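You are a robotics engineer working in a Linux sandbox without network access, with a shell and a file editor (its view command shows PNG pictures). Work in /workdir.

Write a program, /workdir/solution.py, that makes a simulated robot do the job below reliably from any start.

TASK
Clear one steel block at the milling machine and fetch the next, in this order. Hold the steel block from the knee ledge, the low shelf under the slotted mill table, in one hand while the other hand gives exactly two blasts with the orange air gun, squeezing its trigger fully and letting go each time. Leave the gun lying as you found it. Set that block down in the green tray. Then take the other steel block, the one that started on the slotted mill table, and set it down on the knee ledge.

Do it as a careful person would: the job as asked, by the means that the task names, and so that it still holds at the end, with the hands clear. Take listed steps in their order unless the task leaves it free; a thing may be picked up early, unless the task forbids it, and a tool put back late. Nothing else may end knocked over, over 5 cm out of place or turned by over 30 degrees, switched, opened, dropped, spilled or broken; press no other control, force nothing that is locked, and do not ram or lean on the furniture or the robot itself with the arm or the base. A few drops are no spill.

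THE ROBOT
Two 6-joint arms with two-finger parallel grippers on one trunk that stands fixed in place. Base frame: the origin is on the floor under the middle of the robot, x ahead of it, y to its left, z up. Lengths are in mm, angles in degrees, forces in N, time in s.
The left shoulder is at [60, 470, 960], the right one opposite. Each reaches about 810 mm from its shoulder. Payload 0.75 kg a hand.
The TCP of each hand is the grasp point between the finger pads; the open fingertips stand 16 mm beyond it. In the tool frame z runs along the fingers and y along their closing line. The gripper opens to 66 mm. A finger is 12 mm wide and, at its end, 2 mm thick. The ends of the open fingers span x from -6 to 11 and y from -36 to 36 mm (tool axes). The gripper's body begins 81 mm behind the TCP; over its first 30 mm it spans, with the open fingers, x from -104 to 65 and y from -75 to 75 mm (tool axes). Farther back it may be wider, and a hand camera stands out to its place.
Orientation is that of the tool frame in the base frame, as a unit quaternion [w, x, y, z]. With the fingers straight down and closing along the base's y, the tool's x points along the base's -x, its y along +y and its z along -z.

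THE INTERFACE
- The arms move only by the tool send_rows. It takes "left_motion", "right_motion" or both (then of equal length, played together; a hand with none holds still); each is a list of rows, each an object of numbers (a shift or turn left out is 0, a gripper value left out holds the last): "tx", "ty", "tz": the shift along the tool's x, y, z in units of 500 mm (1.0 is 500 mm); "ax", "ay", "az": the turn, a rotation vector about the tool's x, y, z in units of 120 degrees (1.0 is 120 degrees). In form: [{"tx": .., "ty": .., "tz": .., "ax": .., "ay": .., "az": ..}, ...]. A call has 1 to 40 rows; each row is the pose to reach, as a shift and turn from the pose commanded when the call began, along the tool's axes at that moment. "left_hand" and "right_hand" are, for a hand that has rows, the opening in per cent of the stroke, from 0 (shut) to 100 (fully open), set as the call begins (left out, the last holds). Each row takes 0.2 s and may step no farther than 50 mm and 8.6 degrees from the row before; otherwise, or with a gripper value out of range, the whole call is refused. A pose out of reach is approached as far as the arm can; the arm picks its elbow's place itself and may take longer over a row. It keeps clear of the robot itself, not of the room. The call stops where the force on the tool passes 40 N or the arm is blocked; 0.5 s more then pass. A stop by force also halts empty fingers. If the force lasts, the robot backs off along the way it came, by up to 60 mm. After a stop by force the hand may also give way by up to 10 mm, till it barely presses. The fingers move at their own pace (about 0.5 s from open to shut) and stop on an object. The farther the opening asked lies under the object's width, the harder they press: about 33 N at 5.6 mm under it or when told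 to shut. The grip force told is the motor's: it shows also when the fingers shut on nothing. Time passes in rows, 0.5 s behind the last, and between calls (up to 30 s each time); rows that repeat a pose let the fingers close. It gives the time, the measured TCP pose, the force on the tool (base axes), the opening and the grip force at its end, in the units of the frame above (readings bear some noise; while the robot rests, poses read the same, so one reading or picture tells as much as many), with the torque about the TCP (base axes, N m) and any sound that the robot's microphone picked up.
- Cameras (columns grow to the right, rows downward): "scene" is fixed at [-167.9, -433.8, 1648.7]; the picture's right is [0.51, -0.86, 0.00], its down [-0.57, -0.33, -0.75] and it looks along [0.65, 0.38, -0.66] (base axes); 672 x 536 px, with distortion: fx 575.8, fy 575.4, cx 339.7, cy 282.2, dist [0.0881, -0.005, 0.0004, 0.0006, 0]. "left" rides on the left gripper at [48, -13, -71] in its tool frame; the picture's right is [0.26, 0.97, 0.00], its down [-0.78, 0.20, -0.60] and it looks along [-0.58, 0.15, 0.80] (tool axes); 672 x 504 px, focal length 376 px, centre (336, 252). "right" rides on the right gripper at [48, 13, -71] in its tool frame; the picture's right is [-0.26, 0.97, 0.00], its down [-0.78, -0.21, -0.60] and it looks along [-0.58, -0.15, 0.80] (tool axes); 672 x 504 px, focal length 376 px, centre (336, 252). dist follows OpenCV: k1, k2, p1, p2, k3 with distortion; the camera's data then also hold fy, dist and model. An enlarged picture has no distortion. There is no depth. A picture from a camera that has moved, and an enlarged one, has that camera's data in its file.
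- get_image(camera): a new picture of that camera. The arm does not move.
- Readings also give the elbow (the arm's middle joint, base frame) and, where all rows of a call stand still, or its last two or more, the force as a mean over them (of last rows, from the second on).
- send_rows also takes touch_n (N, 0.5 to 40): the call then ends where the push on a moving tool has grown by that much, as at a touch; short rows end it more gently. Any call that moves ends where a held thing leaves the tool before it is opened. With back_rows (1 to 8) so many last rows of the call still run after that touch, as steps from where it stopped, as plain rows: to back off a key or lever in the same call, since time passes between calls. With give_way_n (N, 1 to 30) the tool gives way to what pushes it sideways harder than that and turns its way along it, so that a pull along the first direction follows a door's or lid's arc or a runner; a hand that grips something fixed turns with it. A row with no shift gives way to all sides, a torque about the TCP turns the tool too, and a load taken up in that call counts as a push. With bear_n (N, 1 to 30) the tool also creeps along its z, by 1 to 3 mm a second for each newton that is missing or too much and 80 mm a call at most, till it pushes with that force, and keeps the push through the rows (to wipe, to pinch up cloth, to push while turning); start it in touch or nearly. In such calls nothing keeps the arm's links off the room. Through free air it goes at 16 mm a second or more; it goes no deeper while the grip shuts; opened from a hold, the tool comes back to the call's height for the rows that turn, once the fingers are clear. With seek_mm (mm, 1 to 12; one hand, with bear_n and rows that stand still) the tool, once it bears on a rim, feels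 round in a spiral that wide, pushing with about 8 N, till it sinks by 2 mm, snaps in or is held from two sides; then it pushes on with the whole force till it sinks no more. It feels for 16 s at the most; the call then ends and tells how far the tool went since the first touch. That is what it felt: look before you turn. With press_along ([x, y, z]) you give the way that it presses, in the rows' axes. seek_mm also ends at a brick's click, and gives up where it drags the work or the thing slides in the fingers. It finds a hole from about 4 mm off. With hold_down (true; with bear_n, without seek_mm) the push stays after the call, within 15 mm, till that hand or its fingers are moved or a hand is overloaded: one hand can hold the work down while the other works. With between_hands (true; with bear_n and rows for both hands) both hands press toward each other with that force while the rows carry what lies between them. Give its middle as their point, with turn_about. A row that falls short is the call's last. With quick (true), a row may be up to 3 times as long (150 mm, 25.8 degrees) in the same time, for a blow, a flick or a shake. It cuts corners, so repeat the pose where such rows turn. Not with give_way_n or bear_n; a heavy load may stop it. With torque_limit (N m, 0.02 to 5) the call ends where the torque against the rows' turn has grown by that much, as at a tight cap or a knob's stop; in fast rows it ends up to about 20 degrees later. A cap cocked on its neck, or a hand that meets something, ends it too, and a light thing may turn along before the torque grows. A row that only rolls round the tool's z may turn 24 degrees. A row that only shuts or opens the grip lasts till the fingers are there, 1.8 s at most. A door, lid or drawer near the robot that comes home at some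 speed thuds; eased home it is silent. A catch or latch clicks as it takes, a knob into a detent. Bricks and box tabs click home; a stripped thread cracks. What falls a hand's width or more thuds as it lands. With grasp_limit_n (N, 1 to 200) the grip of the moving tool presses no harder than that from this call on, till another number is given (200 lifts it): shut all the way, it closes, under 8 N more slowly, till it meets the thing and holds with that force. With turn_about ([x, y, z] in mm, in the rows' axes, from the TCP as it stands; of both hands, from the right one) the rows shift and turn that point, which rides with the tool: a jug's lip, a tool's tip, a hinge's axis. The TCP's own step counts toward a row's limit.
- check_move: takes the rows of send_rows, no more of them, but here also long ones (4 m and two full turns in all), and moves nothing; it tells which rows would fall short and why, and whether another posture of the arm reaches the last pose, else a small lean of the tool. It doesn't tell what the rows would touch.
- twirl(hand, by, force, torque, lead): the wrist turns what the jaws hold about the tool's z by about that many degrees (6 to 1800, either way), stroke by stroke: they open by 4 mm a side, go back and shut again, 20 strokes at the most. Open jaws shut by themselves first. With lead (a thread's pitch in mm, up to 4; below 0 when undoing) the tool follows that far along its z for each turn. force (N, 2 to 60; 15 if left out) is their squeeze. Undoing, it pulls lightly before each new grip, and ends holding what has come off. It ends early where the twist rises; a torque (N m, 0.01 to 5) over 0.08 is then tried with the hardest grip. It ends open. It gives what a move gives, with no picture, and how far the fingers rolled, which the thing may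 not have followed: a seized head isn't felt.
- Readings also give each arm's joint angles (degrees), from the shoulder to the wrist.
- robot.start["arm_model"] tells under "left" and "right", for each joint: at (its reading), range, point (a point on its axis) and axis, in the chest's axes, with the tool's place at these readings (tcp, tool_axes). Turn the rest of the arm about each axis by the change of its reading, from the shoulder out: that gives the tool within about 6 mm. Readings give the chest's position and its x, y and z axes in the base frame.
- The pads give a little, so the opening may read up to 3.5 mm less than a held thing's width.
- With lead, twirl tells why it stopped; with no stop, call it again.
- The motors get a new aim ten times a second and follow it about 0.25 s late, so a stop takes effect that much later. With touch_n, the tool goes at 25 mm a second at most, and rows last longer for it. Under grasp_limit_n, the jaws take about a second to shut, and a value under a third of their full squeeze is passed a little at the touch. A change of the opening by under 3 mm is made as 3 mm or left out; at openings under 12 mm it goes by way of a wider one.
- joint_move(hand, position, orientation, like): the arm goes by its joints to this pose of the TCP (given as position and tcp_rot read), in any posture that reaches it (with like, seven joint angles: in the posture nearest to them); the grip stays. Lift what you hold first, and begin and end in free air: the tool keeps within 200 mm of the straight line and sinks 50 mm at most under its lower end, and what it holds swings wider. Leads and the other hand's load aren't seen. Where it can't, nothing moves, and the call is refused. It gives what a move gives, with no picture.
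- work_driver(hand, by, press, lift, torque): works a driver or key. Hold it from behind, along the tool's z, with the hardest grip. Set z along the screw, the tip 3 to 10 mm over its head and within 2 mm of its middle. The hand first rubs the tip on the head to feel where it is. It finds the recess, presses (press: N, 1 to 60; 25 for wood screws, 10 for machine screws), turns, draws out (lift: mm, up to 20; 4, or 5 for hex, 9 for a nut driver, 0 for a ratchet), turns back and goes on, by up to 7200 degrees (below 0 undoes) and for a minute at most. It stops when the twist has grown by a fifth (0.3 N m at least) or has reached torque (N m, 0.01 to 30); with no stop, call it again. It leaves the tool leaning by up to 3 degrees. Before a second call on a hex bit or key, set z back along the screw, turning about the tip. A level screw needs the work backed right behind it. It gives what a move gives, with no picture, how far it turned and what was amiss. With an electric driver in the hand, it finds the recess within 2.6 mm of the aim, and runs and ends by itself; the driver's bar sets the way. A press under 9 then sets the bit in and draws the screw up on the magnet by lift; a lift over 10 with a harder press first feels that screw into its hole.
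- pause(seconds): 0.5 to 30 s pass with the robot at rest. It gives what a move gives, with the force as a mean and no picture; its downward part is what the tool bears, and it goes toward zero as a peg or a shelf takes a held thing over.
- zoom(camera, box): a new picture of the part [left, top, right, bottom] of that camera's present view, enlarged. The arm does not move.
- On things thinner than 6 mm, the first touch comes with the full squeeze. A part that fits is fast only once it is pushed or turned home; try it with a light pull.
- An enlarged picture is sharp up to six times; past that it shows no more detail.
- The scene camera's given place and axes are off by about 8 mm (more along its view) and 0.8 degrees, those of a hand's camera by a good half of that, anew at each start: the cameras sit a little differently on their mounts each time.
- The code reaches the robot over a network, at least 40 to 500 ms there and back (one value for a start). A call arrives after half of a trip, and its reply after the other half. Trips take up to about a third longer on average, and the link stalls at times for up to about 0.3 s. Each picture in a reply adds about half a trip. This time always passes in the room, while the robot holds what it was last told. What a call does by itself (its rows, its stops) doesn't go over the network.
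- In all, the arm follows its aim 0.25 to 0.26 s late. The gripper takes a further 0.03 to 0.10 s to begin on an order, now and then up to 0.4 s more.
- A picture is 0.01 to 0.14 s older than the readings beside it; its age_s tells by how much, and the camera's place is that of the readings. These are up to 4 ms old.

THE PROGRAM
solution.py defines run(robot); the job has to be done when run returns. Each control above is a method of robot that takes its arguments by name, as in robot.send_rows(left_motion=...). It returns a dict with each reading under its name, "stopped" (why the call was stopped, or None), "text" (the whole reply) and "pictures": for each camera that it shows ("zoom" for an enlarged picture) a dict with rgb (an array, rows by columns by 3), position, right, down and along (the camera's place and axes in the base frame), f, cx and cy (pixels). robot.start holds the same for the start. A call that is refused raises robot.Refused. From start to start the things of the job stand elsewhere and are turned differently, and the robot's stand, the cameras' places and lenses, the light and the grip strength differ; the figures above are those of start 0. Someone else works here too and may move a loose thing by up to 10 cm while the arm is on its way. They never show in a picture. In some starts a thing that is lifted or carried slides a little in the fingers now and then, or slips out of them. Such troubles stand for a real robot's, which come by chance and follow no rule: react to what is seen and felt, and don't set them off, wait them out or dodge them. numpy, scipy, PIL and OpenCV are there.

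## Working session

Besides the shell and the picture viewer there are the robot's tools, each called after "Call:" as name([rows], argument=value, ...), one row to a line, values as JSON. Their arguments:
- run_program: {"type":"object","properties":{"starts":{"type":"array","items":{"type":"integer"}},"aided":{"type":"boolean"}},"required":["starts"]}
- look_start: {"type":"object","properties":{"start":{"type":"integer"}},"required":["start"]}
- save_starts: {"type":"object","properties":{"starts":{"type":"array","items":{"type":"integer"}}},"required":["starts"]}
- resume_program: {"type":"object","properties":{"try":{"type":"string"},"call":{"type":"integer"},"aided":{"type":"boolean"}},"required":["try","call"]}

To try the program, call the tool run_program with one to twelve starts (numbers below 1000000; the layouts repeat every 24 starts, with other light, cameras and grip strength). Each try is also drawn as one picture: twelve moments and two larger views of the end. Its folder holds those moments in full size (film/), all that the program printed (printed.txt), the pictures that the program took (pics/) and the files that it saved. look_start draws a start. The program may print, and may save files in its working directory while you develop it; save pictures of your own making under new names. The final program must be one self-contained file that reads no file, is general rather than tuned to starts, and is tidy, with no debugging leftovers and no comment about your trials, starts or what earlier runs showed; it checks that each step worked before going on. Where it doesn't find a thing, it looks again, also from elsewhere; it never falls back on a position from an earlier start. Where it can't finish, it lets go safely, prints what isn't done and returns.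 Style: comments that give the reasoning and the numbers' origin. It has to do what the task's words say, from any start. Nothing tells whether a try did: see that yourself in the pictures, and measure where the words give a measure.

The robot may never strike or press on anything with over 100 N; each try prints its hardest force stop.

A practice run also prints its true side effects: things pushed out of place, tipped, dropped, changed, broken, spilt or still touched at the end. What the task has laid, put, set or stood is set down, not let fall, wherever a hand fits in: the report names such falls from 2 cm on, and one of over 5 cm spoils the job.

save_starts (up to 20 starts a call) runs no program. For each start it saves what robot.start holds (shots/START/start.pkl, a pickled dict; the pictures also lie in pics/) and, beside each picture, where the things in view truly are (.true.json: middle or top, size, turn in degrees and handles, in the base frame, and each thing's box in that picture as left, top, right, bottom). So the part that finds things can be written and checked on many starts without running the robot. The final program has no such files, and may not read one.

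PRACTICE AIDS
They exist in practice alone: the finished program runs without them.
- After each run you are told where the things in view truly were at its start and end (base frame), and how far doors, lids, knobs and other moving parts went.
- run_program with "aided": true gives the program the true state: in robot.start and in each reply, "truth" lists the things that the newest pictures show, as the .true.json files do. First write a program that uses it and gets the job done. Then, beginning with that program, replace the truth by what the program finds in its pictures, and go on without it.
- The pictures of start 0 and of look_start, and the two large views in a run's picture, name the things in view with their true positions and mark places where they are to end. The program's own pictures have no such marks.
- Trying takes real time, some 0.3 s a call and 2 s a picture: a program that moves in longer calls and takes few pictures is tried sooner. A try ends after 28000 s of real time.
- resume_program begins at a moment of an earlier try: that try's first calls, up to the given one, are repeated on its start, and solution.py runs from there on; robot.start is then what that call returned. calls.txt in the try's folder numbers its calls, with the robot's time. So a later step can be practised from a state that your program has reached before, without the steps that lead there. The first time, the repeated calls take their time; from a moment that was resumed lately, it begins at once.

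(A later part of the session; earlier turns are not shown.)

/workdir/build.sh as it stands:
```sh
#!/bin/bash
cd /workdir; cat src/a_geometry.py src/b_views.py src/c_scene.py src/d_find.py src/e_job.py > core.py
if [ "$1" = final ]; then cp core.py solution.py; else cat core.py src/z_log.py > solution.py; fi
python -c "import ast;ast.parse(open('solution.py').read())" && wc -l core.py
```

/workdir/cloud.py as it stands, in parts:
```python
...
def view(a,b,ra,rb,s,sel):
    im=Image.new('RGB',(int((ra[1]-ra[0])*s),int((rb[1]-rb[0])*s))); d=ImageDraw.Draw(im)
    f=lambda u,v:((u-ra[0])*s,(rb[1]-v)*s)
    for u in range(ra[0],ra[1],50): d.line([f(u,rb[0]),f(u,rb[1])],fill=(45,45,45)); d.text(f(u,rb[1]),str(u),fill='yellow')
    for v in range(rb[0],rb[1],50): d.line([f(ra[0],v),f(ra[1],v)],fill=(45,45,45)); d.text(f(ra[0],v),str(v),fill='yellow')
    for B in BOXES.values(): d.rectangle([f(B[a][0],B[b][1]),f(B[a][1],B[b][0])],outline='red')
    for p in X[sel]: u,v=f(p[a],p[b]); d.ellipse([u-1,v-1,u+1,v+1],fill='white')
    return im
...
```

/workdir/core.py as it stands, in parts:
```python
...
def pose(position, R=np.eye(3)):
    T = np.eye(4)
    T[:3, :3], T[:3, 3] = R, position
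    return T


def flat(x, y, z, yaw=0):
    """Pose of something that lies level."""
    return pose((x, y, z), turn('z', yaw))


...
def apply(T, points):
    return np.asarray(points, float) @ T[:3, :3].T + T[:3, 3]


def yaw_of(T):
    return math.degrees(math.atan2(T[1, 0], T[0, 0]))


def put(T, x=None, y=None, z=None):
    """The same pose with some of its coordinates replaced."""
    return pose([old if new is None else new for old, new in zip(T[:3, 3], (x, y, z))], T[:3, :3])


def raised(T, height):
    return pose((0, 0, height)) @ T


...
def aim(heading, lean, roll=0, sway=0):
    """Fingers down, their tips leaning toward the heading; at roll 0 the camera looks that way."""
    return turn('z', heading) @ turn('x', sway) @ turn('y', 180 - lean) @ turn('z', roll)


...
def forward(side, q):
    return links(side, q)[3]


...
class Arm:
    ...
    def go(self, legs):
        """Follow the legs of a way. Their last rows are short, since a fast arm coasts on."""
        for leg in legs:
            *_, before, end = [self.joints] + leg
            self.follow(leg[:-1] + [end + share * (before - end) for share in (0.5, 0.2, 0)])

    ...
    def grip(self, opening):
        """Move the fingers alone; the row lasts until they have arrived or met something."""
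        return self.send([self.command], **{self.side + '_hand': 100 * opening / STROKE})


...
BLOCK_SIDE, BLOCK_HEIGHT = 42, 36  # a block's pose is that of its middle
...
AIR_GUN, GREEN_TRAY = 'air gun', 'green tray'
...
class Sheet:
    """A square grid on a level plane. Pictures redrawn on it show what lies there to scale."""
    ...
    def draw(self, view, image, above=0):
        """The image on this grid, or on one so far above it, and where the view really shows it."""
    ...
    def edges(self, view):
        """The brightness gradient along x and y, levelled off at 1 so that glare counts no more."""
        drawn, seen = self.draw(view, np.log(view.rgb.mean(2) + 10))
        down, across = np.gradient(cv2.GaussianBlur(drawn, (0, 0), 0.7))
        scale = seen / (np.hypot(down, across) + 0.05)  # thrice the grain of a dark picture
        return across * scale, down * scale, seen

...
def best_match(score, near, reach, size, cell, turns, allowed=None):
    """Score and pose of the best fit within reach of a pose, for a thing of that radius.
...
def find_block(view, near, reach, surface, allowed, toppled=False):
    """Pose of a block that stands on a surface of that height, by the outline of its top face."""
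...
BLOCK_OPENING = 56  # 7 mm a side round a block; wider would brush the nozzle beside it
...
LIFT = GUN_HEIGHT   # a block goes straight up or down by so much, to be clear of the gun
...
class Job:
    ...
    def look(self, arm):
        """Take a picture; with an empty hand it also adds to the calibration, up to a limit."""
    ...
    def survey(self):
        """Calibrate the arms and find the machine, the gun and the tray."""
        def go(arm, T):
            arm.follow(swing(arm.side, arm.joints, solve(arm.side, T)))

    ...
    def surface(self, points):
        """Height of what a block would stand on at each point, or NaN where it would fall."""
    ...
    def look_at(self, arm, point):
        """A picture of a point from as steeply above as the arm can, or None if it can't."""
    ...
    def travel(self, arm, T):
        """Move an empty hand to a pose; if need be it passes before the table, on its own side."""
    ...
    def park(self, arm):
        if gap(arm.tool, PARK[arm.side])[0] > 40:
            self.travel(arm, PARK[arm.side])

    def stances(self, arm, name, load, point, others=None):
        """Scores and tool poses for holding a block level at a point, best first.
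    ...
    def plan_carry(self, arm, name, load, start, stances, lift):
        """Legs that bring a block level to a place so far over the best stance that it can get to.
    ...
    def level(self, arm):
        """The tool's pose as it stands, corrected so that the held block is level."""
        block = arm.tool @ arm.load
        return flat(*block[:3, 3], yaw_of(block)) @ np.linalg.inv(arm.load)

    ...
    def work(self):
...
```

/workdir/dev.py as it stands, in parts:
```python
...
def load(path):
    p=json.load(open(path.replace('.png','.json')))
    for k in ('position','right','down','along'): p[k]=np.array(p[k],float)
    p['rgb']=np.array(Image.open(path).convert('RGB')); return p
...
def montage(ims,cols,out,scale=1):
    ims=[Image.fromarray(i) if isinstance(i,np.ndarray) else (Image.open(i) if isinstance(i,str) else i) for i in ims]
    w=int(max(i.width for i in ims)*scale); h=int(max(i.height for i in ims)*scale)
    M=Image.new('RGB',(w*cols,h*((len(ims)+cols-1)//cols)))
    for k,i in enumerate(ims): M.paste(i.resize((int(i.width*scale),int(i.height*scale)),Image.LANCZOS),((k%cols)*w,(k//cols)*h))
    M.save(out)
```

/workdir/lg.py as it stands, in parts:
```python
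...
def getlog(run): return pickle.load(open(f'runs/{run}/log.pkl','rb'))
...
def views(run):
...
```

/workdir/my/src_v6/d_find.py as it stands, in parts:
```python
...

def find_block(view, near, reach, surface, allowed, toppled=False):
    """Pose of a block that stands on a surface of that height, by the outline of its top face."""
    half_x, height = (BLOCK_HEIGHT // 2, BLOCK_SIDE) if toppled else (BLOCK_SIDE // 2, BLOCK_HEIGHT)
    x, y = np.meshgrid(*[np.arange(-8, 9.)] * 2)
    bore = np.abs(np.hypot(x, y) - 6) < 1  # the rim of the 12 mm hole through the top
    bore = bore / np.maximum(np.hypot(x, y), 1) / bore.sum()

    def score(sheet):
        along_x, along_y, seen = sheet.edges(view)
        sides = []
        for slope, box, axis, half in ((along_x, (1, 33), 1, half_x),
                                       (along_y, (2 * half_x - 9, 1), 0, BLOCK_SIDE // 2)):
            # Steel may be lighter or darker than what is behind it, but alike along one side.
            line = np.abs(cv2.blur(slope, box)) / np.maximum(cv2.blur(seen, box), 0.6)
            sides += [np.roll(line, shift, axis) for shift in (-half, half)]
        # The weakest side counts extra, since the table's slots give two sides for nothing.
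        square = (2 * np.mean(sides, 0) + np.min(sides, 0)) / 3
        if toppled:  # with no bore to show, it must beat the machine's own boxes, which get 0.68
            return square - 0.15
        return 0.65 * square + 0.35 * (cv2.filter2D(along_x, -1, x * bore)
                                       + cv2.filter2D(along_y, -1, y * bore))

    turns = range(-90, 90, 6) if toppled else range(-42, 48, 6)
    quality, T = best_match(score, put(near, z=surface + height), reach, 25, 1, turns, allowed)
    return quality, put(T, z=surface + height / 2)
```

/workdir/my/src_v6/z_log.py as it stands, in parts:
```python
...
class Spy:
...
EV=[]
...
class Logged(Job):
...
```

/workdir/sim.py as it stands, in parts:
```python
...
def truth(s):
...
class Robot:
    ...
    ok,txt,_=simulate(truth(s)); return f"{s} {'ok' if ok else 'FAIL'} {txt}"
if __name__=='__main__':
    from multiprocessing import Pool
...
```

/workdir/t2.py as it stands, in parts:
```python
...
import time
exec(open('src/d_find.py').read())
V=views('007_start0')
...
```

```bash
cd /workdir && ls runs/026_start403 runs/026_start403/pics | head -80 | tr '\n' ' '; echo; sed -n 38,100p runs/026_start403/calls.txt | cut -c1-150; echo; sed -n 38,75p runs/026_start405/calls.txt | cut -c1-150
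```

```text
runs/026_start403: calls.txt film film.png pics printed.txt solution.py  runs/026_start403/pics: 000_left.json 000_left.png 000_right.json 000_right.png 000_scene.json 000_scene.png 011_right.json 011_right.png 013_right.json 013_right.png 016_right.json 016_right.png 018_right.json 018_right.png 021_right.json 021_right.png 023_right.json 023_right.png 027_left.json 027_left.png 029_left.json 029_left.png 032_left.json 032_left.png 034_left.json 034_left.png 037_left.json 037_left.png 039_left.json 039_left.png 046_left.json 046_left.png 049_left.json 049_left.png 064_right.json 064_right.png 067_right.json 067_right.png 081_right.json 081_right.png 094_right.json 094_right.png 098_left.json 098_left.png 100_left.json 100_left.png 104_left.json 104_left.png 106_left.json 106_left.png 109_left.json 109_left.png 112_left.json 112_left.png 116_left.json 116_left.png 122_left.json 122_left.png 124_left.json 124_left.png 127_left.json 127_left.png 130_left.json 130_left.png 132_left.json 132_left.png 136_left.json 136_left.png 139_left.json 139_left.png 145_left.json 
38 129.8 s get_image
39 131.6 s send_rows
40 133.3 s send_rows
41 134.5 s send_rows
42 135.8 s pause
43 137.1 s send_rows
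44 138.3 s send_rows
45 139.6 s pause
46 145.9 s send_rows
47 146.9 s send_rows
48 156.2 s send_rows
49 158.6 s send_rows
50 159.0 s get_image
51 161.1 s send_rows
52 163.2 s send_rows
53 163.5 s get_image
54 166.4 s send_rows
55 167.7 s pause
56 169.3 s send_rows
57 170.5 s send_rows
58 171.8 s pause
59 173.5 s send_rows
60 174.6 s send_rows
61 175.6 s send_rows
62 177.2 s send_rows
63 178.1 s send_rows
64 181.7 s send_rows
65 182.0 s get_image
66 186.3 s send_rows
67 192.6 s send_rows
68 193.9 s pause
69 201.4 s send_rows
70 203.7 s send_rows
71 204.9 s pause
72 206.2 s pause
73 207.5 s send_rows
74 215.4 s send_rows
75 215.7 s get_image
76 224.6 s send_rows
77 226.9 s send_rows
78 227.1 s get_image
79 233.2 s send_rows
80 233.5 s get_image
81 238.7 s send_rows
82 240.9 s send_rows
83 241.2 s get_image
84 252.3 s send_rows
85 252.6 s get_image
86 257.5 s send_rows
87 257.8 s get_image
88 268.0 s send_rows
89 270.2 s send_rows
90 270.5 s get_image
91 278.9 s send_rows
92 284.1 s send_rows
93 284.3 s get_image
94 288.0 s pause
95 289.2 s pause
96 290.2 s send_rows
97 294.7 s send_rows
98 294.9 s get_image
99 301.7 s send_rows
100 301.9 s get_image

38 132.2 s get_image
39 134.1 s send_rows
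40 135.9 s send_rows
41 137.7 s send_rows
42 139.1 s pause
43 141.1 s send_rows
44 142.3 s send_rows
45 143.7 s pause
46 152.6 s send_rows
47 153.6 s send_rows
48 163.2 s send_rows
49 165.6 s send_rows
50 165.9 s get_image
51 168.2 s send_rows
52 170.4 s send_rows
53 170.8 s get_image
54 173.8 s send_rows
55 175.0 s pause
56 177.0 s send_rows
57 178.6 s send_rows
58 179.9 s pause
59 181.9 s send_rows
60 183.5 s send_rows
61 184.6 s send_rows
62 186.2 s send_rows
63 189.9 s send_rows
64 190.2 s get_image
65 194.0 s send_rows
66 200.2 s send_rows
67 201.6 s pause
68 209.8 s send_rows
69 212.0 s send_rows
70 213.3 s pause
71 214.7 s pause
72 216.1 s send_rows
73 218.4 s send_rows
74 218.8 s get_image
75 252.7 s send_rows
```

View /workdir/runs/026_start403/film.png

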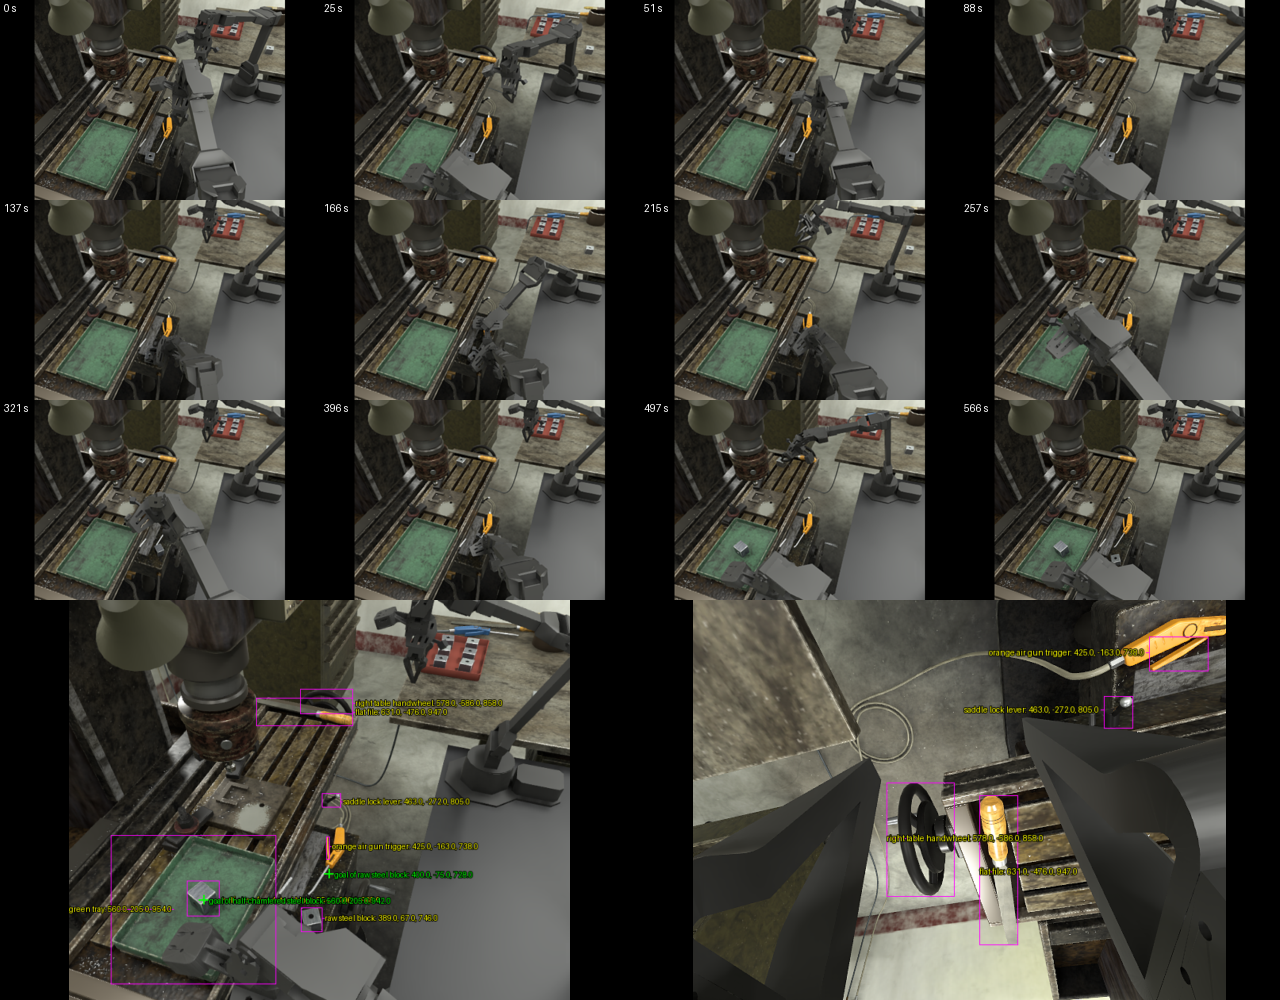

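```bash
cd /workdir && ls runs/026_start403/pics/*.png | xargs -n1 basename | tr '\n' ' '; python - <<'E'
from dev import *
import glob
fs=[f for f in sorted(glob.glob('runs/026_start403/pics/*.png')) if int(f.split('/')[-1][:3])>=94]
ims=[]
for f in fs:
    a=np.asarray(Image.open(f).convert('RGB')); im=Image.fromarray((255*(a/255.)**0.75).astype(np.uint8)); ImageDraw.Draw(im).text((5,5),f.split('/')[-1][:5],fill='yellow',font_size=40); ims.append(im)
print(len(ims)); montage(ims,6,'my/m403.png',0.4)
E
```

```text
000_left.png 000_right.png 000_scene.png 011_right.png 013_right.png 016_right.png 018_right.png 021_right.png 023_right.png 027_left.png 029_left.png 032_left.png 034_left.png 037_left.png 039_left.png 046_left.png 049_left.png 064_right.png 067_right.png 081_right.png 094_right.png 098_left.png 100_left.png 104_left.png 106_left.png 109_left.png 112_left.png 116_left.png 122_left.png 124_left.png 127_left.png 130_left.png 132_left.png 136_left.png 139_left.png 145_left.png 148_left.png 163_left.png 177_left.png 179_left.png 185_right.png 209_right.png 22
```

View /workdir/my/m403.png

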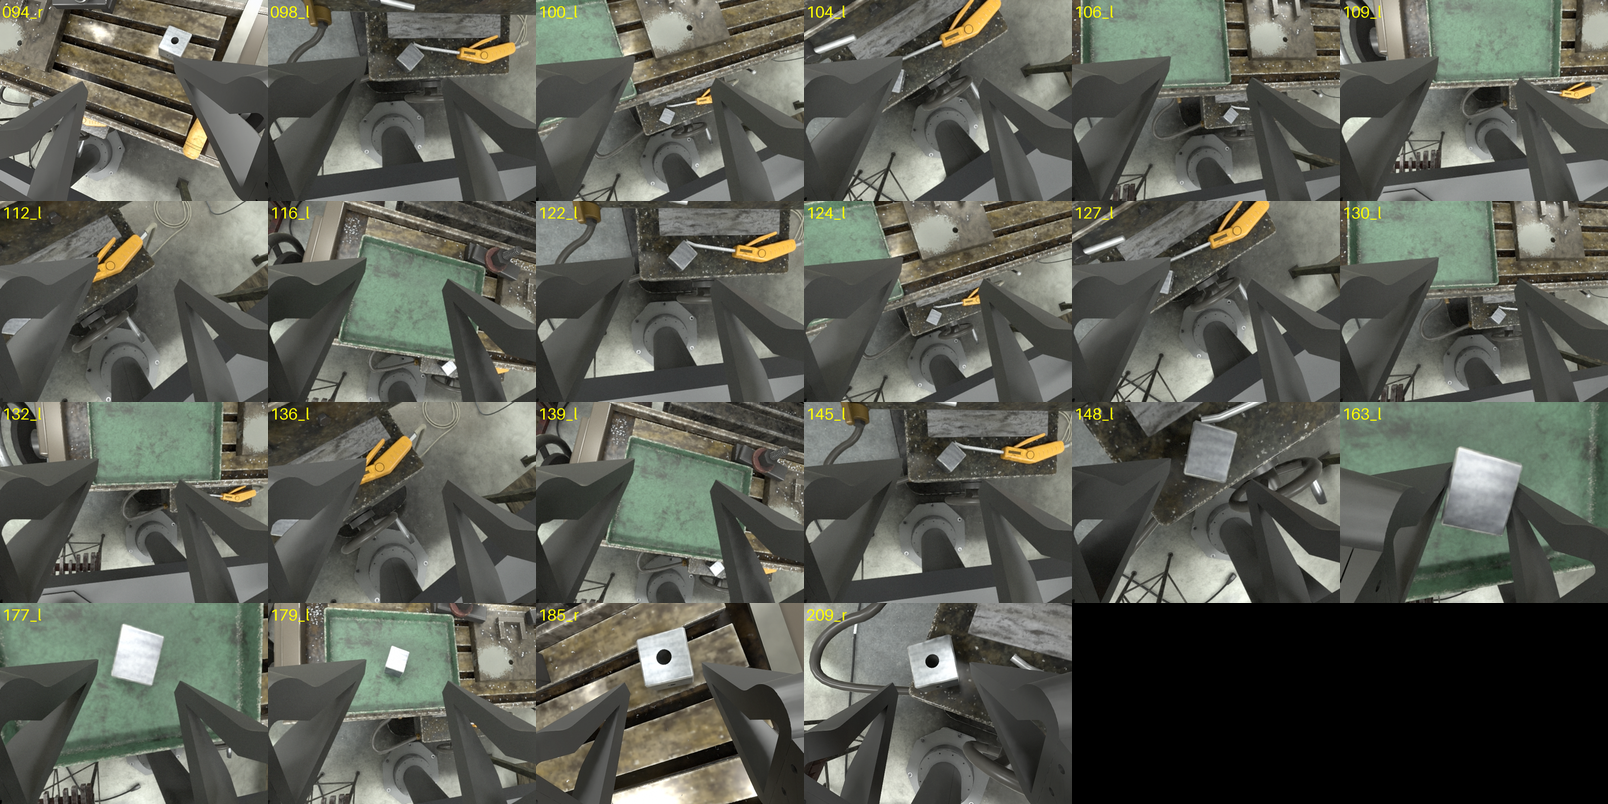

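```bash
cd /workdir && ls runs/026_start403/film; python - <<'E'
from dev import *
def crop(f,box,s):
    a=np.asarray(Image.open(f).convert('RGB')); im=Image.fromarray((255*(a/255.)**0.7).astype(np.uint8)).crop(box); return im.resize((400,400),Image.LANCZOS)
p='runs/026_start403/pics/'
ims=[crop(p+'049_left.png',(230,20,480,270),2),crop(p+'148_left.png',(230,10,460,240),2),crop(p+'163_left.png',(240,90,490,340),2),crop(p+'185_right.png',(230,30,440,240),2),crop(p+'209_right.png',(230,50,440,260),2)]
import glob
fs=sorted(glob.glob('runs/026_start403/film/*.png')); print(fs,[Image.open(f).size for f in fs[-3:]])
montage(ims,5,'my/m403b.png',0.8)
E
```

```text
00_0s.png
01_25s.png
02_51s.png
03_88s.png
04_137s.png
05_166s.png
06_215s.png
07_257s.png
08_321s.png
09_396s.png
10_497s.png
11_566s.png
['runs/026_start403/film/00_0s.png', 'runs/026_start403/film/01_25s.png', 'runs/026_start403/film/02_51s.png', 'runs/026_start403/film/03_88s.png', 'runs/026_start403/film/04_137s.png', 'runs/026_start403/film/05_166s.png', 'runs/026_start403/film/06_215s.png', 'runs/026_start403/film/07_257s.png', 'runs/026_start403/film/08_321s.png', 'runs/026_start403/film/09_396s.png', 'runs/026_start403/film/10_497s.png', 'runs/026_start403/film/11_566s.png'] [(640, 400), (640, 400), (640, 400)]
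```

View /workdir/my/m403b.png

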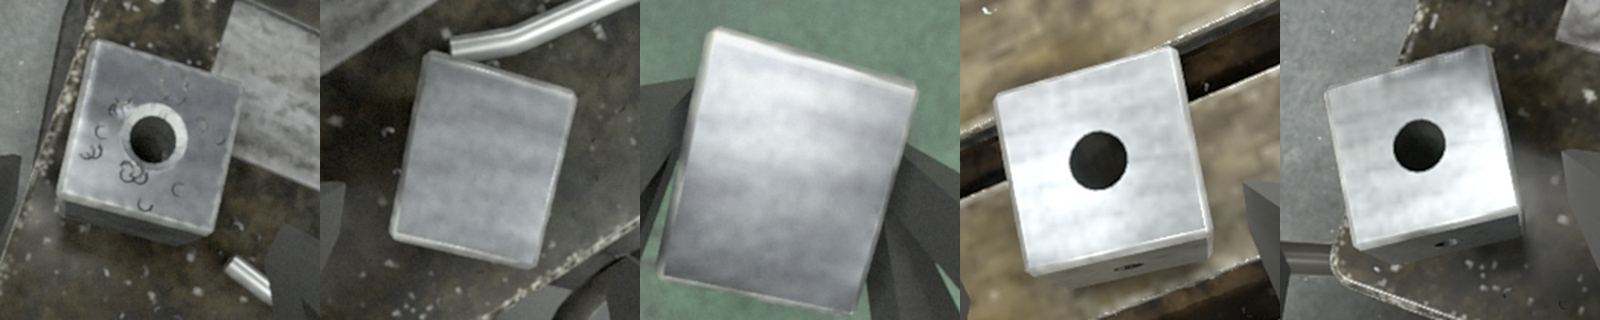

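```bash
cd /workdir && export OMP_NUM_THREADS=1; cat > t12.py <<'E'
exec(open('sim.py').read().split("if __name__")[0])
def path(s):
    W=truth(s); Mi=np.linalg.inv(W['M']); out=[]
    class S2(Sim):
        def carry(j,arm,point,others=None):
            name,_=j.held[arm.side]
            legs,T,_=j.plan_carry(arm,name,arm.load,j.level(arm),j.stances(arm,name,arm.load,point,others),0 if others else LIFT)
            f=lambda q:(lambda B:(*apply(Mi,B[:3,3]).round().astype(int).tolist(),round(yaw_of(B))))(forward(arm.side,q)@arm.load)
            out.append(' '.join(f"{f(l[-1])}x{len(l)}".replace(' ','') for l in legs))
            arm.go(legs); return T
    r=Robot(); r.W=W; r.rows=r.looks=0; r.least=(99,); r.check=False; r.set={}; r.grasps={}; j=r.job=S2(r); o=io.StringIO(); t=time.time()
    with contextlib.redirect_stdout(o): j.work()
    return f"{s} {o.getvalue().strip()[-20:]} {time.time()-t:.0f} M{W['M'][:2,3].round()} {list(r.grasps.values())}\n   "+'\n   '.join(out)
from multiprocessing import Pool
for l in Pool(2).imap(path,[int(a) for a in sys.argv[1:]]): print(l,flush=True)
E
python t12.py 19 21 0 1; python - <<'E'
import json
for f in ('145_left','148_left'):
    d=json.load(open(f'/workdir/runs/026_start403/pics/{f}.json')); print({k:v for k,v in d.items() if k in('position','along')})
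E
```

```text
19 Done. 107 M[350. -74.] ['0(0)l6/39F', '0(0)r-9/45F']
   (50,145,772,-20)x6
   (45,136,772,-20)x1 (45,136,984,-20)x9 (130,136,1007,-20)x4 (210,280,984,0)x7
   (283,-303,1010,-9)x2 (42,136,984,20)x21 (42,136,768,20)x9
21 Done. 118 M[350. -74.] ['0(0)l14/33F', '0(0)r-18/45F']
   (50,145,772,-20)x7
   (45,136,772,-20)x1 (45,136,984,-20)x9 (130,136,1007,-20)x4 (210,280,984,-10)x7
   (172,-162,1010,-18)x3 (42,136,984,20)x14 (42,136,768,20)x9
0 Done. 124 M[350. -74.] ['0(0)l14/33F', '0(-15)r-2/45Fs']
   (50,145,772,-20)x7
   (45,136,772,-20)x1 (45,136,984,-20)x9 (130,136,1007,-20)x4 (210,280,984,-10)x7
   (241,-300,1010,-2)x3 (42,136,984,20)x20 (42,136,768,20)x9
1 Done. 91 M[ 350. -174.] ['0(0)l-13/39F', '0(0)r5/39F']
   (50,145,772,-20)x2
   (45,136,772,-20)x1 (45,136,984,-20)x9 (165,280,1014,-20)x8 (210,280,984,-20)x3
   (238,-139,980,5)x2 (130,-139,1010,5)x5 (130,136,1007,20)x12 (42,136,984,20)x4 (42,136,798,20)x8 (42,136,768,20)x2
{'position': [338.6, 73.4, 1040.3], 'along': [-0.1473, -0.1586, -0.9763]}
{'position': [384.7, 33.3, 895.3], 'along': [-0.2228, -0.0399, -0.9741]}
```

```bash
cd /workdir && cat > my/z_ends.py <<'E'

def run(robot):
    j=Job(robot); j.survey()
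    P=np.array([554.,206,965]); k=0
    r=robot.get_image(camera='scene')['pictures']['scene']
    v=P-np.array(r['position']); u=[r['cx']+r['f']*(v@r['right'])/(v@r['along']),r['cy']+r['f']*(v@r['down'])/(v@r['along'])]
    robot.zoom(camera='scene',box=[int(u[0]-56),int(u[1]-45),int(u[0]+56),int(u[1]+45)])
    arm=j.left
    for heading,lean in ((-75,25),(-90,10),(45,25)):
        T=pose(P,aim(heading,lean,0))@pose((35,0,-150))
        try: j.travel(arm,T); j.look(arm)
        except Trouble as t: print(t)
    j.park(arm)
E
cat core.py my/z_ends.py > solution.py; tail -3 runs/026_start403/calls.txt
```

```text
180 551.4 s send_rows
181 560.2 s send_rows
182 565.6 s send_rows
```

Call:
resume_program(try="026_start403", call=182)

```text
start 403: the program ran to its end; ended at 658 s after 39 calls; force stops 0; side effects: block knee tipped; picture: runs/027_start403/film.png
truly, at the start (base frame, mm): half-chamfered steel block middle [419.0, 64.0, 747.0], turned 6.0 degrees; orange air gun trigger middle [417.0, -134.0, 738.0], turned to -0.0 degrees (shut 0.0, open 14.0); green tray top [560.0, 205.0, 942.0], turned -91.0 degrees; raw steel block middle [633.0, -377.0, 958.0], turned -99.0 degrees; mill knee ledge top [400.0, -75.0, 728.0], turned -90.0 degrees; green tray middle [560.0, 205.0, 954.0], turned -90.0 degrees; table lock lever middle [470.0, 65.0, 815.0], turned to 0.0 degrees (shut 0.0, open 70.0); spindle middle [625.0, -70.0, 1168.0], turned to 0.0 degrees (shut 0.0, open 360.0); saddle lock lever middle [463.0, -272.0, 805.0], turned to 0.0 degrees (shut 0.0, open 70.0); mill table middle [599.0, -46.0, 911.0], slid to 0.0 (shut -60.0, open 60.0); quill middle [625.0, -70.0, 1292.0], slid to -0.0 (shut 0.0, open 60.0); air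 blow gun middle [402.0, -101.0, 739.0], turned -94.0 degrees; flat file middle [631.0, -476.0, 947.0], turned -94.0 degrees
truly, at the end (base frame, mm): half-chamfered steel block middle [554.0, 206.0, 965.0], turned -21.0 degrees; orange air gun trigger middle [425.0, -163.0, 738.0], turned to -0.0 degrees (shut 0.0, open 14.0); green tray top [560.0, 205.0, 942.0], turned -91.0 degrees; raw steel block middle [389.0, 67.0, 746.0], turned -59.0 degrees; mill knee ledge top [400.0, -75.0, 728.0], turned -90.0 degrees; flat file middle [631.0, -476.0, 947.0], turned -94.0 degrees; green tray middle [560.0, 205.0, 954.0], turned -90.0 degrees; saddle lock lever middle [463.0, -272.0, 805.0], turned to 0.0 degrees (shut 0.0, open 70.0); right table handwheel middle [578.0, -586.0, 858.0], turned to 0.0 degrees (shut 0.0, open 360.0)
truly, parts that move: orange air gun trigger turns from 0 (shut) to 14 (open) degrees: -0 at the start, -0 to 14 on the way, -0 at the end; table lock lever turns from 0 (shut) to 70 (open) degrees: 0 at the start, 0 to 0 on the way, 0 at the end; spindle turns from 0 (shut) to 360 (open) degrees: 0 at the start, 0 to 0 on the way, 0 at the end; saddle lock lever turns from 0 (shut) to 70 (open) degrees: 0 at the start, 0 to 0 on the way, 0 at the end; mill table slides from -60 (shut) to 60 (open) mm: 0 at the start, 0 to 0 on the way, 0 at the end; quill slides from 0 (shut) to 60 (open) mm: -0 at the start, -0 to -0 on the way, -0 at the end; left table handwheel turns from 0 (shut) to 360 (open) degrees: 0 at the start, 0 to 0 on the way, 0 at the end; right table handwheel turns from 0 (shut) to 360 (open) degrees: 0 at the start, 0 to 0 on the way, 0 at the end
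no clear way for the left arm
no clear way for the left arm
```

```bash
cd /workdir && ./build.sh final; ls runs/027_start403/pics/*.png | xargs -n1 basename | tail -5; python - <<'E'
from dev import *
import glob
fs=sorted(glob.glob('runs/027_start403/pics/*.png'))
sel=[f for f in fs if 'zoom' in f]+fs[-1:]
ims=[Image.fromarray((255*(np.asarray(Image.open(f).convert('RGB'))/255.)**0.6).astype(np.uint8)).resize((672,504)) for f in sel]
ims.append(Image.open('runs/026_start403/film/11_566s.png').convert('RGB').crop((170,250,270,325)).resize((672,504),Image.LANCZOS))
print(sel); montage(ims,3,'my/ends.png',0.7)
E
```

```text
1321 core.py
247_left.png
249_left.png
251_scene.png
252_zoom.png
255_left.png
['runs/027_start403/pics/252_zoom.png', 'runs/027_start403/pics/255_left.png']
```

View /workdir/my/ends.png

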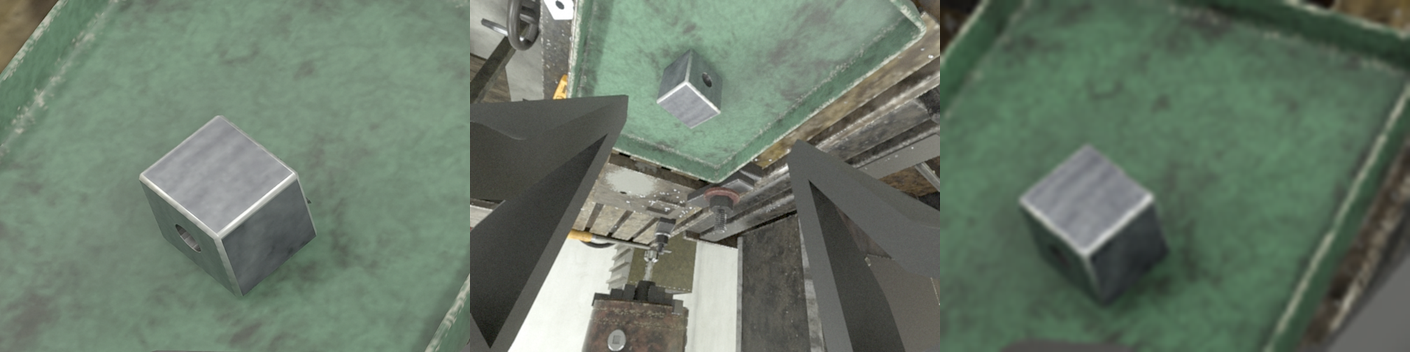

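```bash
cd /workdir && cat > my/z_see.py <<'E'

def run(robot):
    spy=Spy(robot); Logged.spy=spy; j=Logged(spy); j.views=[]; j.cal=[]
    j.survey(); arm=j.left; arm.grip(BLOCK_OPENING)
    for p in [(45,136,728),(45,120,728),(45,60,728),(45,0,728),(60,170,728)]:
        j.look_at(arm,apply(j.machine,p)+(0,0,36))
    j.park(arm); arm=j.right
    for p in [(45,120,728),(45,60,728)]:
        j.look_at(arm,apply(j.machine,p)+(0,0,36))
    j.park(arm)
    pickle.dump(dict(views=[{k:x for k,x in v.__dict__.items() if k not in('features','rays','free')} for v in j.views],calls=spy.calls,cal=j.cal,ev=EV,truth0=spy.truth0,machine=j.machine,places=j.places),open('log.pkl','wb'))
E
cat core.py src/z_log.py my/z_see.py > solution.py
```

```text
(no output)
```

Call:
resume_program(try="026_start403", call=72, aided=true)

```text
start 403: the program ran to its end; ended at 346 s after 54 calls; force stops 0; side effects: block knee tipped; block knee was dropped, not set down; half-chamfered steel block was let fall 6 cm into its place; picture: runs/028_start403/film.png
truly, at the start (base frame, mm): half-chamfered steel block middle [419.0, 64.0, 747.0], turned 6.0 degrees; orange air gun trigger middle [417.0, -134.0, 738.0], turned to -0.0 degrees (shut 0.0, open 14.0); green tray top [560.0, 205.0, 942.0], turned -91.0 degrees; raw steel block middle [633.0, -377.0, 958.0], turned -99.0 degrees; mill knee ledge top [400.0, -75.0, 728.0], turned -90.0 degrees; green tray middle [560.0, 205.0, 954.0], turned -90.0 degrees; table lock lever middle [470.0, 65.0, 815.0], turned to 0.0 degrees (shut 0.0, open 70.0); spindle middle [625.0, -70.0, 1168.0], turned to 0.0 degrees (shut 0.0, open 360.0); saddle lock lever middle [463.0, -272.0, 805.0], turned to 0.0 degrees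 (shut 0.0, open 70.0); mill table middle [599.0, -46.0, 911.0], slid to 0.0 (shut -60.0, open 60.0); quill middle [625.0, -70.0, 1292.0], slid to -0.0 (shut 0.0, open 60.0); air blow gun middle [402.0, -101.0, 739.0], turned -94.0 degrees; flat file middle [631.0, -476.0, 947.0], turned -94.0 degrees
truly, at the end (base frame, mm): half-chamfered steel block middle [391.0, 12.0, 749.0], turned -45.0 degrees; orange air gun trigger middle [425.0, -163.0, 738.0], turned to -0.0 degrees (shut 0.0, open 14.0); green tray top [562.0, 207.0, 942.0], turned -92.0 degrees; raw steel block middle [633.0, -377.0, 958.0], turned -99.0 degrees; mill knee ledge top [400.0, -75.0, 728.0], turned -90.0 degrees; flat file middle [631.0, -476.0, 947.0], turned -94.0 degrees; green tray middle [562.0, 207.0, 954.0], turned -91.0 degrees; saddle lock lever middle [463.0, -272.0, 805.0], turned to 0.0 degrees (shut 0.0, open 70.0); right table handwheel middle [578.0, -586.0, 858.0], turned to 0.0 degrees (shut 0.0, open 360.0)
truly, parts that move: orange air gun trigger turns from 0 (shut) to 14 (open) degrees: -0 at the start, -0 to 14 on the way, -0 at the end; table lock lever turns from 0 (shut) to 70 (open) degrees: 0 at the start, 0 to 0 on the way, 0 at the end; spindle turns from 0 (shut) to 360 (open) degrees: 0 at the start, 0 to 0 on the way, 0 at the end; saddle lock lever turns from 0 (shut) to 70 (open) degrees: 0 at the start, 0 to 0 on the way, 0 at the end; mill table slides from -60 (shut) to 60 (open) mm: 0 at the start, 0 to 0 on the way, 0 at the end; quill slides from 0 (shut) to 60 (open) mm: -0 at the start, -0 to -0 on the way, -0 at the end; left table handwheel turns from 0 (shut) to 360 (open) degrees: 0 at the start, 0 to 0 on the way, 0 at the end; right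 table handwheel turns from 0 (shut) to 360 (open) degrees: 0 at the start, 0 to 0 on the way, 0 at the end
```

```bash
cd /workdir && ./build.sh final; export OMP_NUM_THREADS=1; cat > t11.py <<'E'
from lg import *
L=getlog('028_start403'); Mi=np.linalg.inv(L['machine']); print(L['machine'][:3,3].round(1), {k:(apply(Mi,T[:3,3]).round(),round(yaw_of(T))) for k,T in L['places'].items()})
for i,(n,k,r) in enumerate(L['calls']):
    h='left' if 'left_motion' in k or k.get('hand')=='left' or k.get('camera')=='left' else 'right'
    tr=[t['centre'] for t in r.get('truth') or [] if t['name']=='green tray' and 'centre' in t]
    if n=='get_image': print(i,'img',h[0],tr)
    elif i>30: print(i,h[0],len(k.get(h+'_motion',[])),np.round(r[h+'_position']),r[h+'_force'],tr)
V=views('028_start403'); A=[t for t in V[-1].truth.values() if 'cham' in t['name']][0]; print(A)
for v in V:
    q,T=find_block(v,flat(*A['centre'],A['yaw']),10,728,None,True); print(v.side[0],v.call,round(float(q)+.15,2),(T[:3,3]-A['centre']).round(1),round(yaw_of(T)),round(np.linalg.norm(v.camera[:3,3]-T[:3,3])))
E
python t11.py
```

```text
1321 core.py
[340. -68.   0.] {'air gun': (array([  60., -116.,  728.]), -5), 'green tray': (array([210., 280., 940.]), 1)}
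8 img r [[562.0, 207.0, 954.0]]
10 img r [[562.0, 207.0, 954.0]]
12 img r [[562.0, 207.0, 954.0]]
14 img r [[562.0, 207.0, 954.0]]
16 img r [[562.0, 207.0, 954.0]]
18 img r [[562.0, 207.0, 954.0]]
21 img l [[562.0, 207.0, 954.0]]
23 img l [[562.0, 207.0, 954.0]]
25 img l [[562.0, 207.0, 954.0]]
27 img l [[562.0, 207.0, 954.0]]
29 img l [[562.0, 207.0, 954.0]]
31 img l [[562.0, 207.0, 954.0]]
32 l 21 [ 298.  411. 1130.] [9.7, -3.5, 6.6] [[562.0, 207.0, 954.0]]
33 l 1 [ 296.  412. 1130.] [8.4, -3.1, 6.0] [[562.0, 207.0, 954.0]]
34 l 40 [329.  64. 947.] [-4.3, 13.1, -0.3] [[562.0, 207.0, 954.0]]
35 l 1 [328.  62. 946.] [-2.5, 7.9, 1.4] [[562.0, 207.0, 954.0]]
36 img l [[562.0, 207.0, 954.0]]
37 l 3 [329.  49. 951.] [-5.3, 15.8, -2.9] [[562.0, 207.0, 954.0]]
38 img l [[562.0, 207.0, 954.0]]
39 l 9 [338.  15. 957.] [6.6, -17.2, 0.8] [[562.0, 207.0, 954.0]]
40 img l [[562.0, 207.0, 954.0]]
41 l 7 [350. -30. 957.] [-7.7, 14.0, -0.8] [[562.0, 207.0, 954.0]]
42 img l [[562.0, 207.0, 954.0]]
43 l 14 [347. 112. 957.] [7.4, -12.8, -2.0] [[562.0, 207.0, 954.0]]
44 img l [[562.0, 207.0, 954.0]]
45 l 40 [ 311.  396. 1127.] [2.2, -2.2, -6.2] [[562.0, 207.0, 954.0]]
46 l 4 [ 300.  404. 1135.] [1.8, -2.3, -7.3] [[562.0, 207.0, 954.0]]
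47 r 40 [398. -62. 979.] [-8.8, -12.8, -1.7] [[562.0, 207.0, 954.0]]
48 r 9 [349.  18. 943.] [-7.3, -14.8, 0.8] [[562.0, 207.0, 954.0]]
49 img r [[562.0, 207.0, 954.0]]
50 r 8 [338. -27. 954.] [9.0, 15.6, -2.5] [[562.0, 207.0, 954.0]]
51 img r [[562.0, 207.0, 954.0]]
52 r 40 [ 340. -432. 1119.] [11.6, 3.5, 6.4] [[562.0, 207.0, 954.0]]
53 r 7 [ 305. -459. 1134.] [10.2, 1.1, 4.5] [[562.0, 207.0, 954.0]]
{'name': 'half-chamfered steel block', 'centre': [391.0, 12.0, 749.0], 'size': [42.0, 42.0, 36.0], 'yaw': -45.0, 'tilt': 90, 'foot_top_z': [728.0, 770.0]}
r 9 0.12 [  5.6 -13.9   0. ] -105 613
r 11 -0.0 [0. 0. 0.] -45 527
r 13 0.13 [-8.4 -9.9  0. ] -63 432
r 15 -0.0 [0. 0. 0.] -45 415
r 17 0.87 [-7.1 -1.4  0. ] -135 483
r 19 0.83 [-7.1 -1.4  0. ] -135 529
l 22 0.27 [-7.8  2.1  0. ] -136 528
l 24 -0.0 [0. 0. 0.] -45 456
l 26 0.4 [-7.8  0.1  0. ] 44 399
l 28 0.26 [-8.6 -0.5  0. ] 38 383
l 30 0.13 [ 2.7 -8.5  0. ] -99 431
l 32 0.58 [-7.1  0.   0. ] -138 443
l 37 0.68 [-7.1  0.   0. ] -134 296
l 39 0.77 [-7.1  0.   0. ] -135 299
l 41 0.87 [-6.4 -0.7  0. ] -135 294
l 43 0.36 [-9.2 -3.5  0. ] -134 291
l 45 0.61 [-7.1  0.   0. ] -138 317
r 50 0.86 [-6.4 -0.7  0. ] -135 289
r 52 0.87 [-7.1 -1.4  0. ] -135 305
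```

```bash
cd /workdir && export OMP_NUM_THREADS=1; cat > t11.py <<'E'
from lg import *
from multiprocessing import Pool
src=open('src/d_find.py').read()
src=src[src.index('def find_block'):].replace('def find_block','def find_t').replace("            return square - 0.15\n","            return square - K * cv2.blur(np.hypot(along_x, along_y) + 1 - seen, (25, 31))\n")
exec(src)
def job(run):
    L=getlog(run); j=Job.__new__(Job); j.machine=L['machine']; j.places={GREEN_TRAY:j.machine@flat(210,280,940)}; return j
def one(a):
    global K
    run,i,near,h,reach=a; j=job(run); v=views(run)[i]; out=[]
    for K in (0,0.5):
        q,T=find_t(v,near,reach,h,lambda p:j.surface(p)==h,True); out.append((round(float(q),2),apply(np.linalg.inv(j.machine),T[:3,3])[:2].round().astype(int).tolist()))
    return run[-2:],i,out
jobs=[('028_start403',i,flat(384,12,749),728,15) for i in (4,5,11,12,13,14,16,17,18)]
for run in ('025_start16','025_start1'):
    L=getlog(run); V={v['call']:i for i,v in enumerate(L['views'])}; seen={}
    for n,c,name,q,T,_ in L['ev']:
        if n=='find_block' and c>=133 and q<0.6: seen[c]=(q,T)
    for c,(q,T) in sorted(seen.items(),key=lambda x:-x[1][0])[:10]: jobs.append((run,V[c],T,round(T[2,3]-21),120))
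for r in Pool(2).imap(one,jobs): print(r,flush=True)
E
python t11.py
```

```text
('03', 4, [(0.88, [45, 78]), (0.71, [45, 78])])
('03', 5, [(0.84, [45, 78]), (0.69, [45, 79])])
('03', 11, [(0.59, [45, 79]), (0.45, [45, 79])])
('03', 12, [(0.69, [45, 79]), (0.54, [45, 79])])
('03', 13, [(0.78, [45, 79]), (0.63, [45, 79])])
('03', 14, [(0.88, [46, 78]), (0.73, [46, 78])])
('03', 16, [(0.62, [45, 79]), (0.47, [45, 79])])
('03', 17, [(0.87, [46, 78]), (0.72, [46, 78])])
('03', 18, [(0.88, [45, 78]), (0.73, [45, 78])])
('16', 41, [(0.61, [198, 96]), (0.36, [195, 96])])
('16', 57, [(0.63, [197, 96]), (0.37, [197, 96])])
('16', 33, [(0.61, [198, 96]), (0.36, [198, 96])])
('16', 25, [(0.61, [197, 96]), (0.36, [197, 96])])
('16', 49, [(0.61, [197, 96]), (0.36, [197, 96])])
('16', 46, [(0.57, [318, -348]), (0.33, [318, -349])])
('16', 34, [(0.57, [16, -147]), (0.28, [16, -147])])
('16', 54, [(0.56, [318, -349]), (0.32, [318, -349])])
('16', 38, [(0.58, [318, -349]), (0.34, [318, -349])])
('16', 62, [(0.58, [264, -294]), (0.35, [264, -294])])
('t1', 25, [(0.71, [192, 105]), (0.5, [192, 105])])
```

```bash
cd /workdir && export OMP_NUM_THREADS=1; cat > t13.py <<'E'
from lg import *
ims=[]
def tile(v,T):
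    s=Sheet(T,45,1); d,seen=s.draw(v,v.rgb); ax,ay,_=s.edges(v)
    a=(255*(np.clip(d,0,255)/255)**0.7*(0.5+0.5*seen[...,None])).astype(np.uint8)
    e=np.repeat((255*np.hypot(ax,ay)).astype(np.uint8)[...,None],3,2)
    return Image.fromarray(np.vstack([a,e])).resize((273,546),Image.NEAREST)
V=views('028_start403')
for i in (11,12,13,14,16): ims.append(tile(V[i],flat(384.5,11,770,45)))
L=getlog('025_start1'); T=[e[4] for e in L['ev']][-1]; ims.append(tile(views('025_start1')[25],raised(T,21)))
montage(ims,6,'my/top.png',0.9)
E
python t13.py
```

```text
(no output)
```

View /workdir/my/top.png

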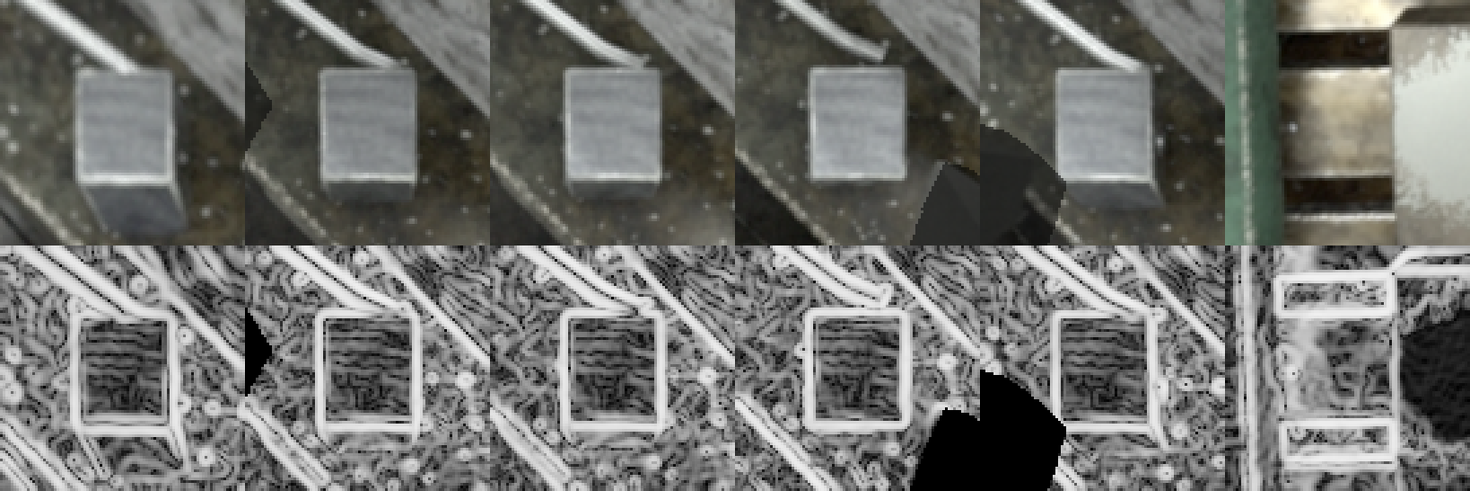

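```bash
cd /workdir && export OMP_NUM_THREADS=1; cat > t11.py <<'E'
from lg import *
from multiprocessing import Pool
def find_t(view, near, reach, surface, allowed, K):
    half_x,height=18,42
    rgb=view.rgb+10.; brown=np.log(rgb[...,0]/rgb[...,2])
    def score(sheet):
        along_x, along_y, seen = sheet.edges(view)
        sides = []
        for slope, box, axis, half in ((along_x, (1, 33), 1, half_x),(along_y, (2 * half_x - 9, 1), 0, BLOCK_SIDE // 2)):
            line = (cv2.blur(np.abs(slope), box) if K[0] else np.abs(cv2.blur(slope, box))) / np.maximum(cv2.blur(seen, box), 0.6)
            sides += [np.roll(line, shift, axis) for shift in (-half, half)]
        square = (2 * np.mean(sides, 0) + np.min(sides, 0)) / 3
        inner=cv2.blur(np.hypot(along_x, along_y) + 1 - seen, (25, 31)); b=cv2.blur(sheet.draw(view,brown)[0],(25,31))
        return square-K[1]*inner-K[2]*np.maximum(b,0)
    q,T=best_match(score, put(near, z=surface + height), reach, 25, 1, range(-90,90,6), allowed)
    return q,T
def job(run):
    L=getlog(run); j=Job.__new__(Job); j.machine=L['machine']; j.places={GREEN_TRAY:j.machine@flat(210,280,940)}; return j
def one(a):
    run,i,near,h,reach=a; j=job(run); v=views(run)[i]; out=[]
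    for K in ((1,0.5,0),(1,0.5,1),(0,0.5,1),(1,1,0)):
        q,T=find_t(v,near,reach,h,lambda p:j.surface(p)==h,K); out.append(f"{q:.2f}@"+','.join(map(str,apply(np.linalg.inv(j.machine),T[:3,3])[:2].round().astype(int))))
    return run[-2:],i,' '.join(out)
jobs=[('028_start403',i,flat(384,12,749),728,15) for i in (4,5,11,12,13,14,16,17,18)]
for run in ('025_start16','025_start1'):
    L=getlog(run); V={v['call']:i for i,v in enumerate(L['views'])}; seen={}
    for n,c,name,q,T,_ in L['ev']:
        if n=='find_block' and c>=133 and q<0.6: seen[c]=(q,T)
    for c,(q,T) in sorted(seen.items())[:16]: jobs.append((run,V[c],T,round(T[2,3]-21),150))
for r in Pool(2).imap(one,jobs): print(*r,flush=True)
E
python t11.py
```

```text
03 4 0.71@45,78 0.71@45,78 0.71@45,78 0.55@45,78
03 5 0.69@45,79 0.69@45,79 0.69@45,79 0.55@45,79
03 11 0.59@45,80 0.59@45,80 0.45@45,79 0.45@45,80
03 12 0.62@45,79 0.62@45,79 0.54@45,79 0.47@45,79
03 13 0.64@45,79 0.64@45,79 0.63@45,79 0.49@45,79
03 14 0.73@46,78 0.73@46,78 0.73@46,78 0.57@46,78
03 16 0.64@45,79 0.64@45,79 0.47@45,79 0.49@45,79
03 17 0.72@46,78 0.72@46,78 0.72@46,78 0.57@46,78
03 18 0.73@45,78 0.73@45,78 0.73@45,78 0.58@45,78
16 23 0.31@103,134 0.29@108,102 0.19@103,169 0.11@105,170
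16 24 0.31@100,122 0.27@101,86 0.23@101,157 0.13@101,157
16 25 0.42@196,93 0.15@132,122 0.14@193,57 0.18@196,93
16 26 0.31@96,-123 0.31@96,-123 0.20@104,-120 0.12@21,-78
16 27 0.36@192,-331 0.03@141,-327 0.00@141,-328 0.16@192,-331
16 28 0.48@330,-145 0.47@321,-146 0.39@320,-148 0.32@321,-146
16 29 0.33@149,-282 0.16@99,-268 0.03@153,-427 0.14@203,-420
16 30 0.37@318,-350 0.30@321,-154 0.25@323,-161 0.14@265,-294
16 31 0.29@102,135 0.27@108,102 0.16@105,97 0.07@106,99
16 32 0.32@100,122 0.28@101,86 0.23@101,157 0.13@101,157
16 33 0.43@196,93 0.16@132,122 0.14@196,55 0.20@196,93
16 34 0.31@15,-147 0.30@95,-124 0.19@104,-121 0.13@21,-79
16 35 0.35@141,-329 0.02@141,-327 -0.00@141,-329 0.14@192,-332
16 36 0.49@321,-146 0.49@321,-146 0.36@321,-148 0.34@321,-146
16 37 0.33@149,-282 0.16@97,-263 0.00@257,-188 0.15@202,-420
16 38 0.40@318,-350 0.26@257,-466 0.16@262,-460 0.17@318,-350
t1 25 0.55@192,105 0.30@192,105 0.25@192,105 0.34@192,105
```

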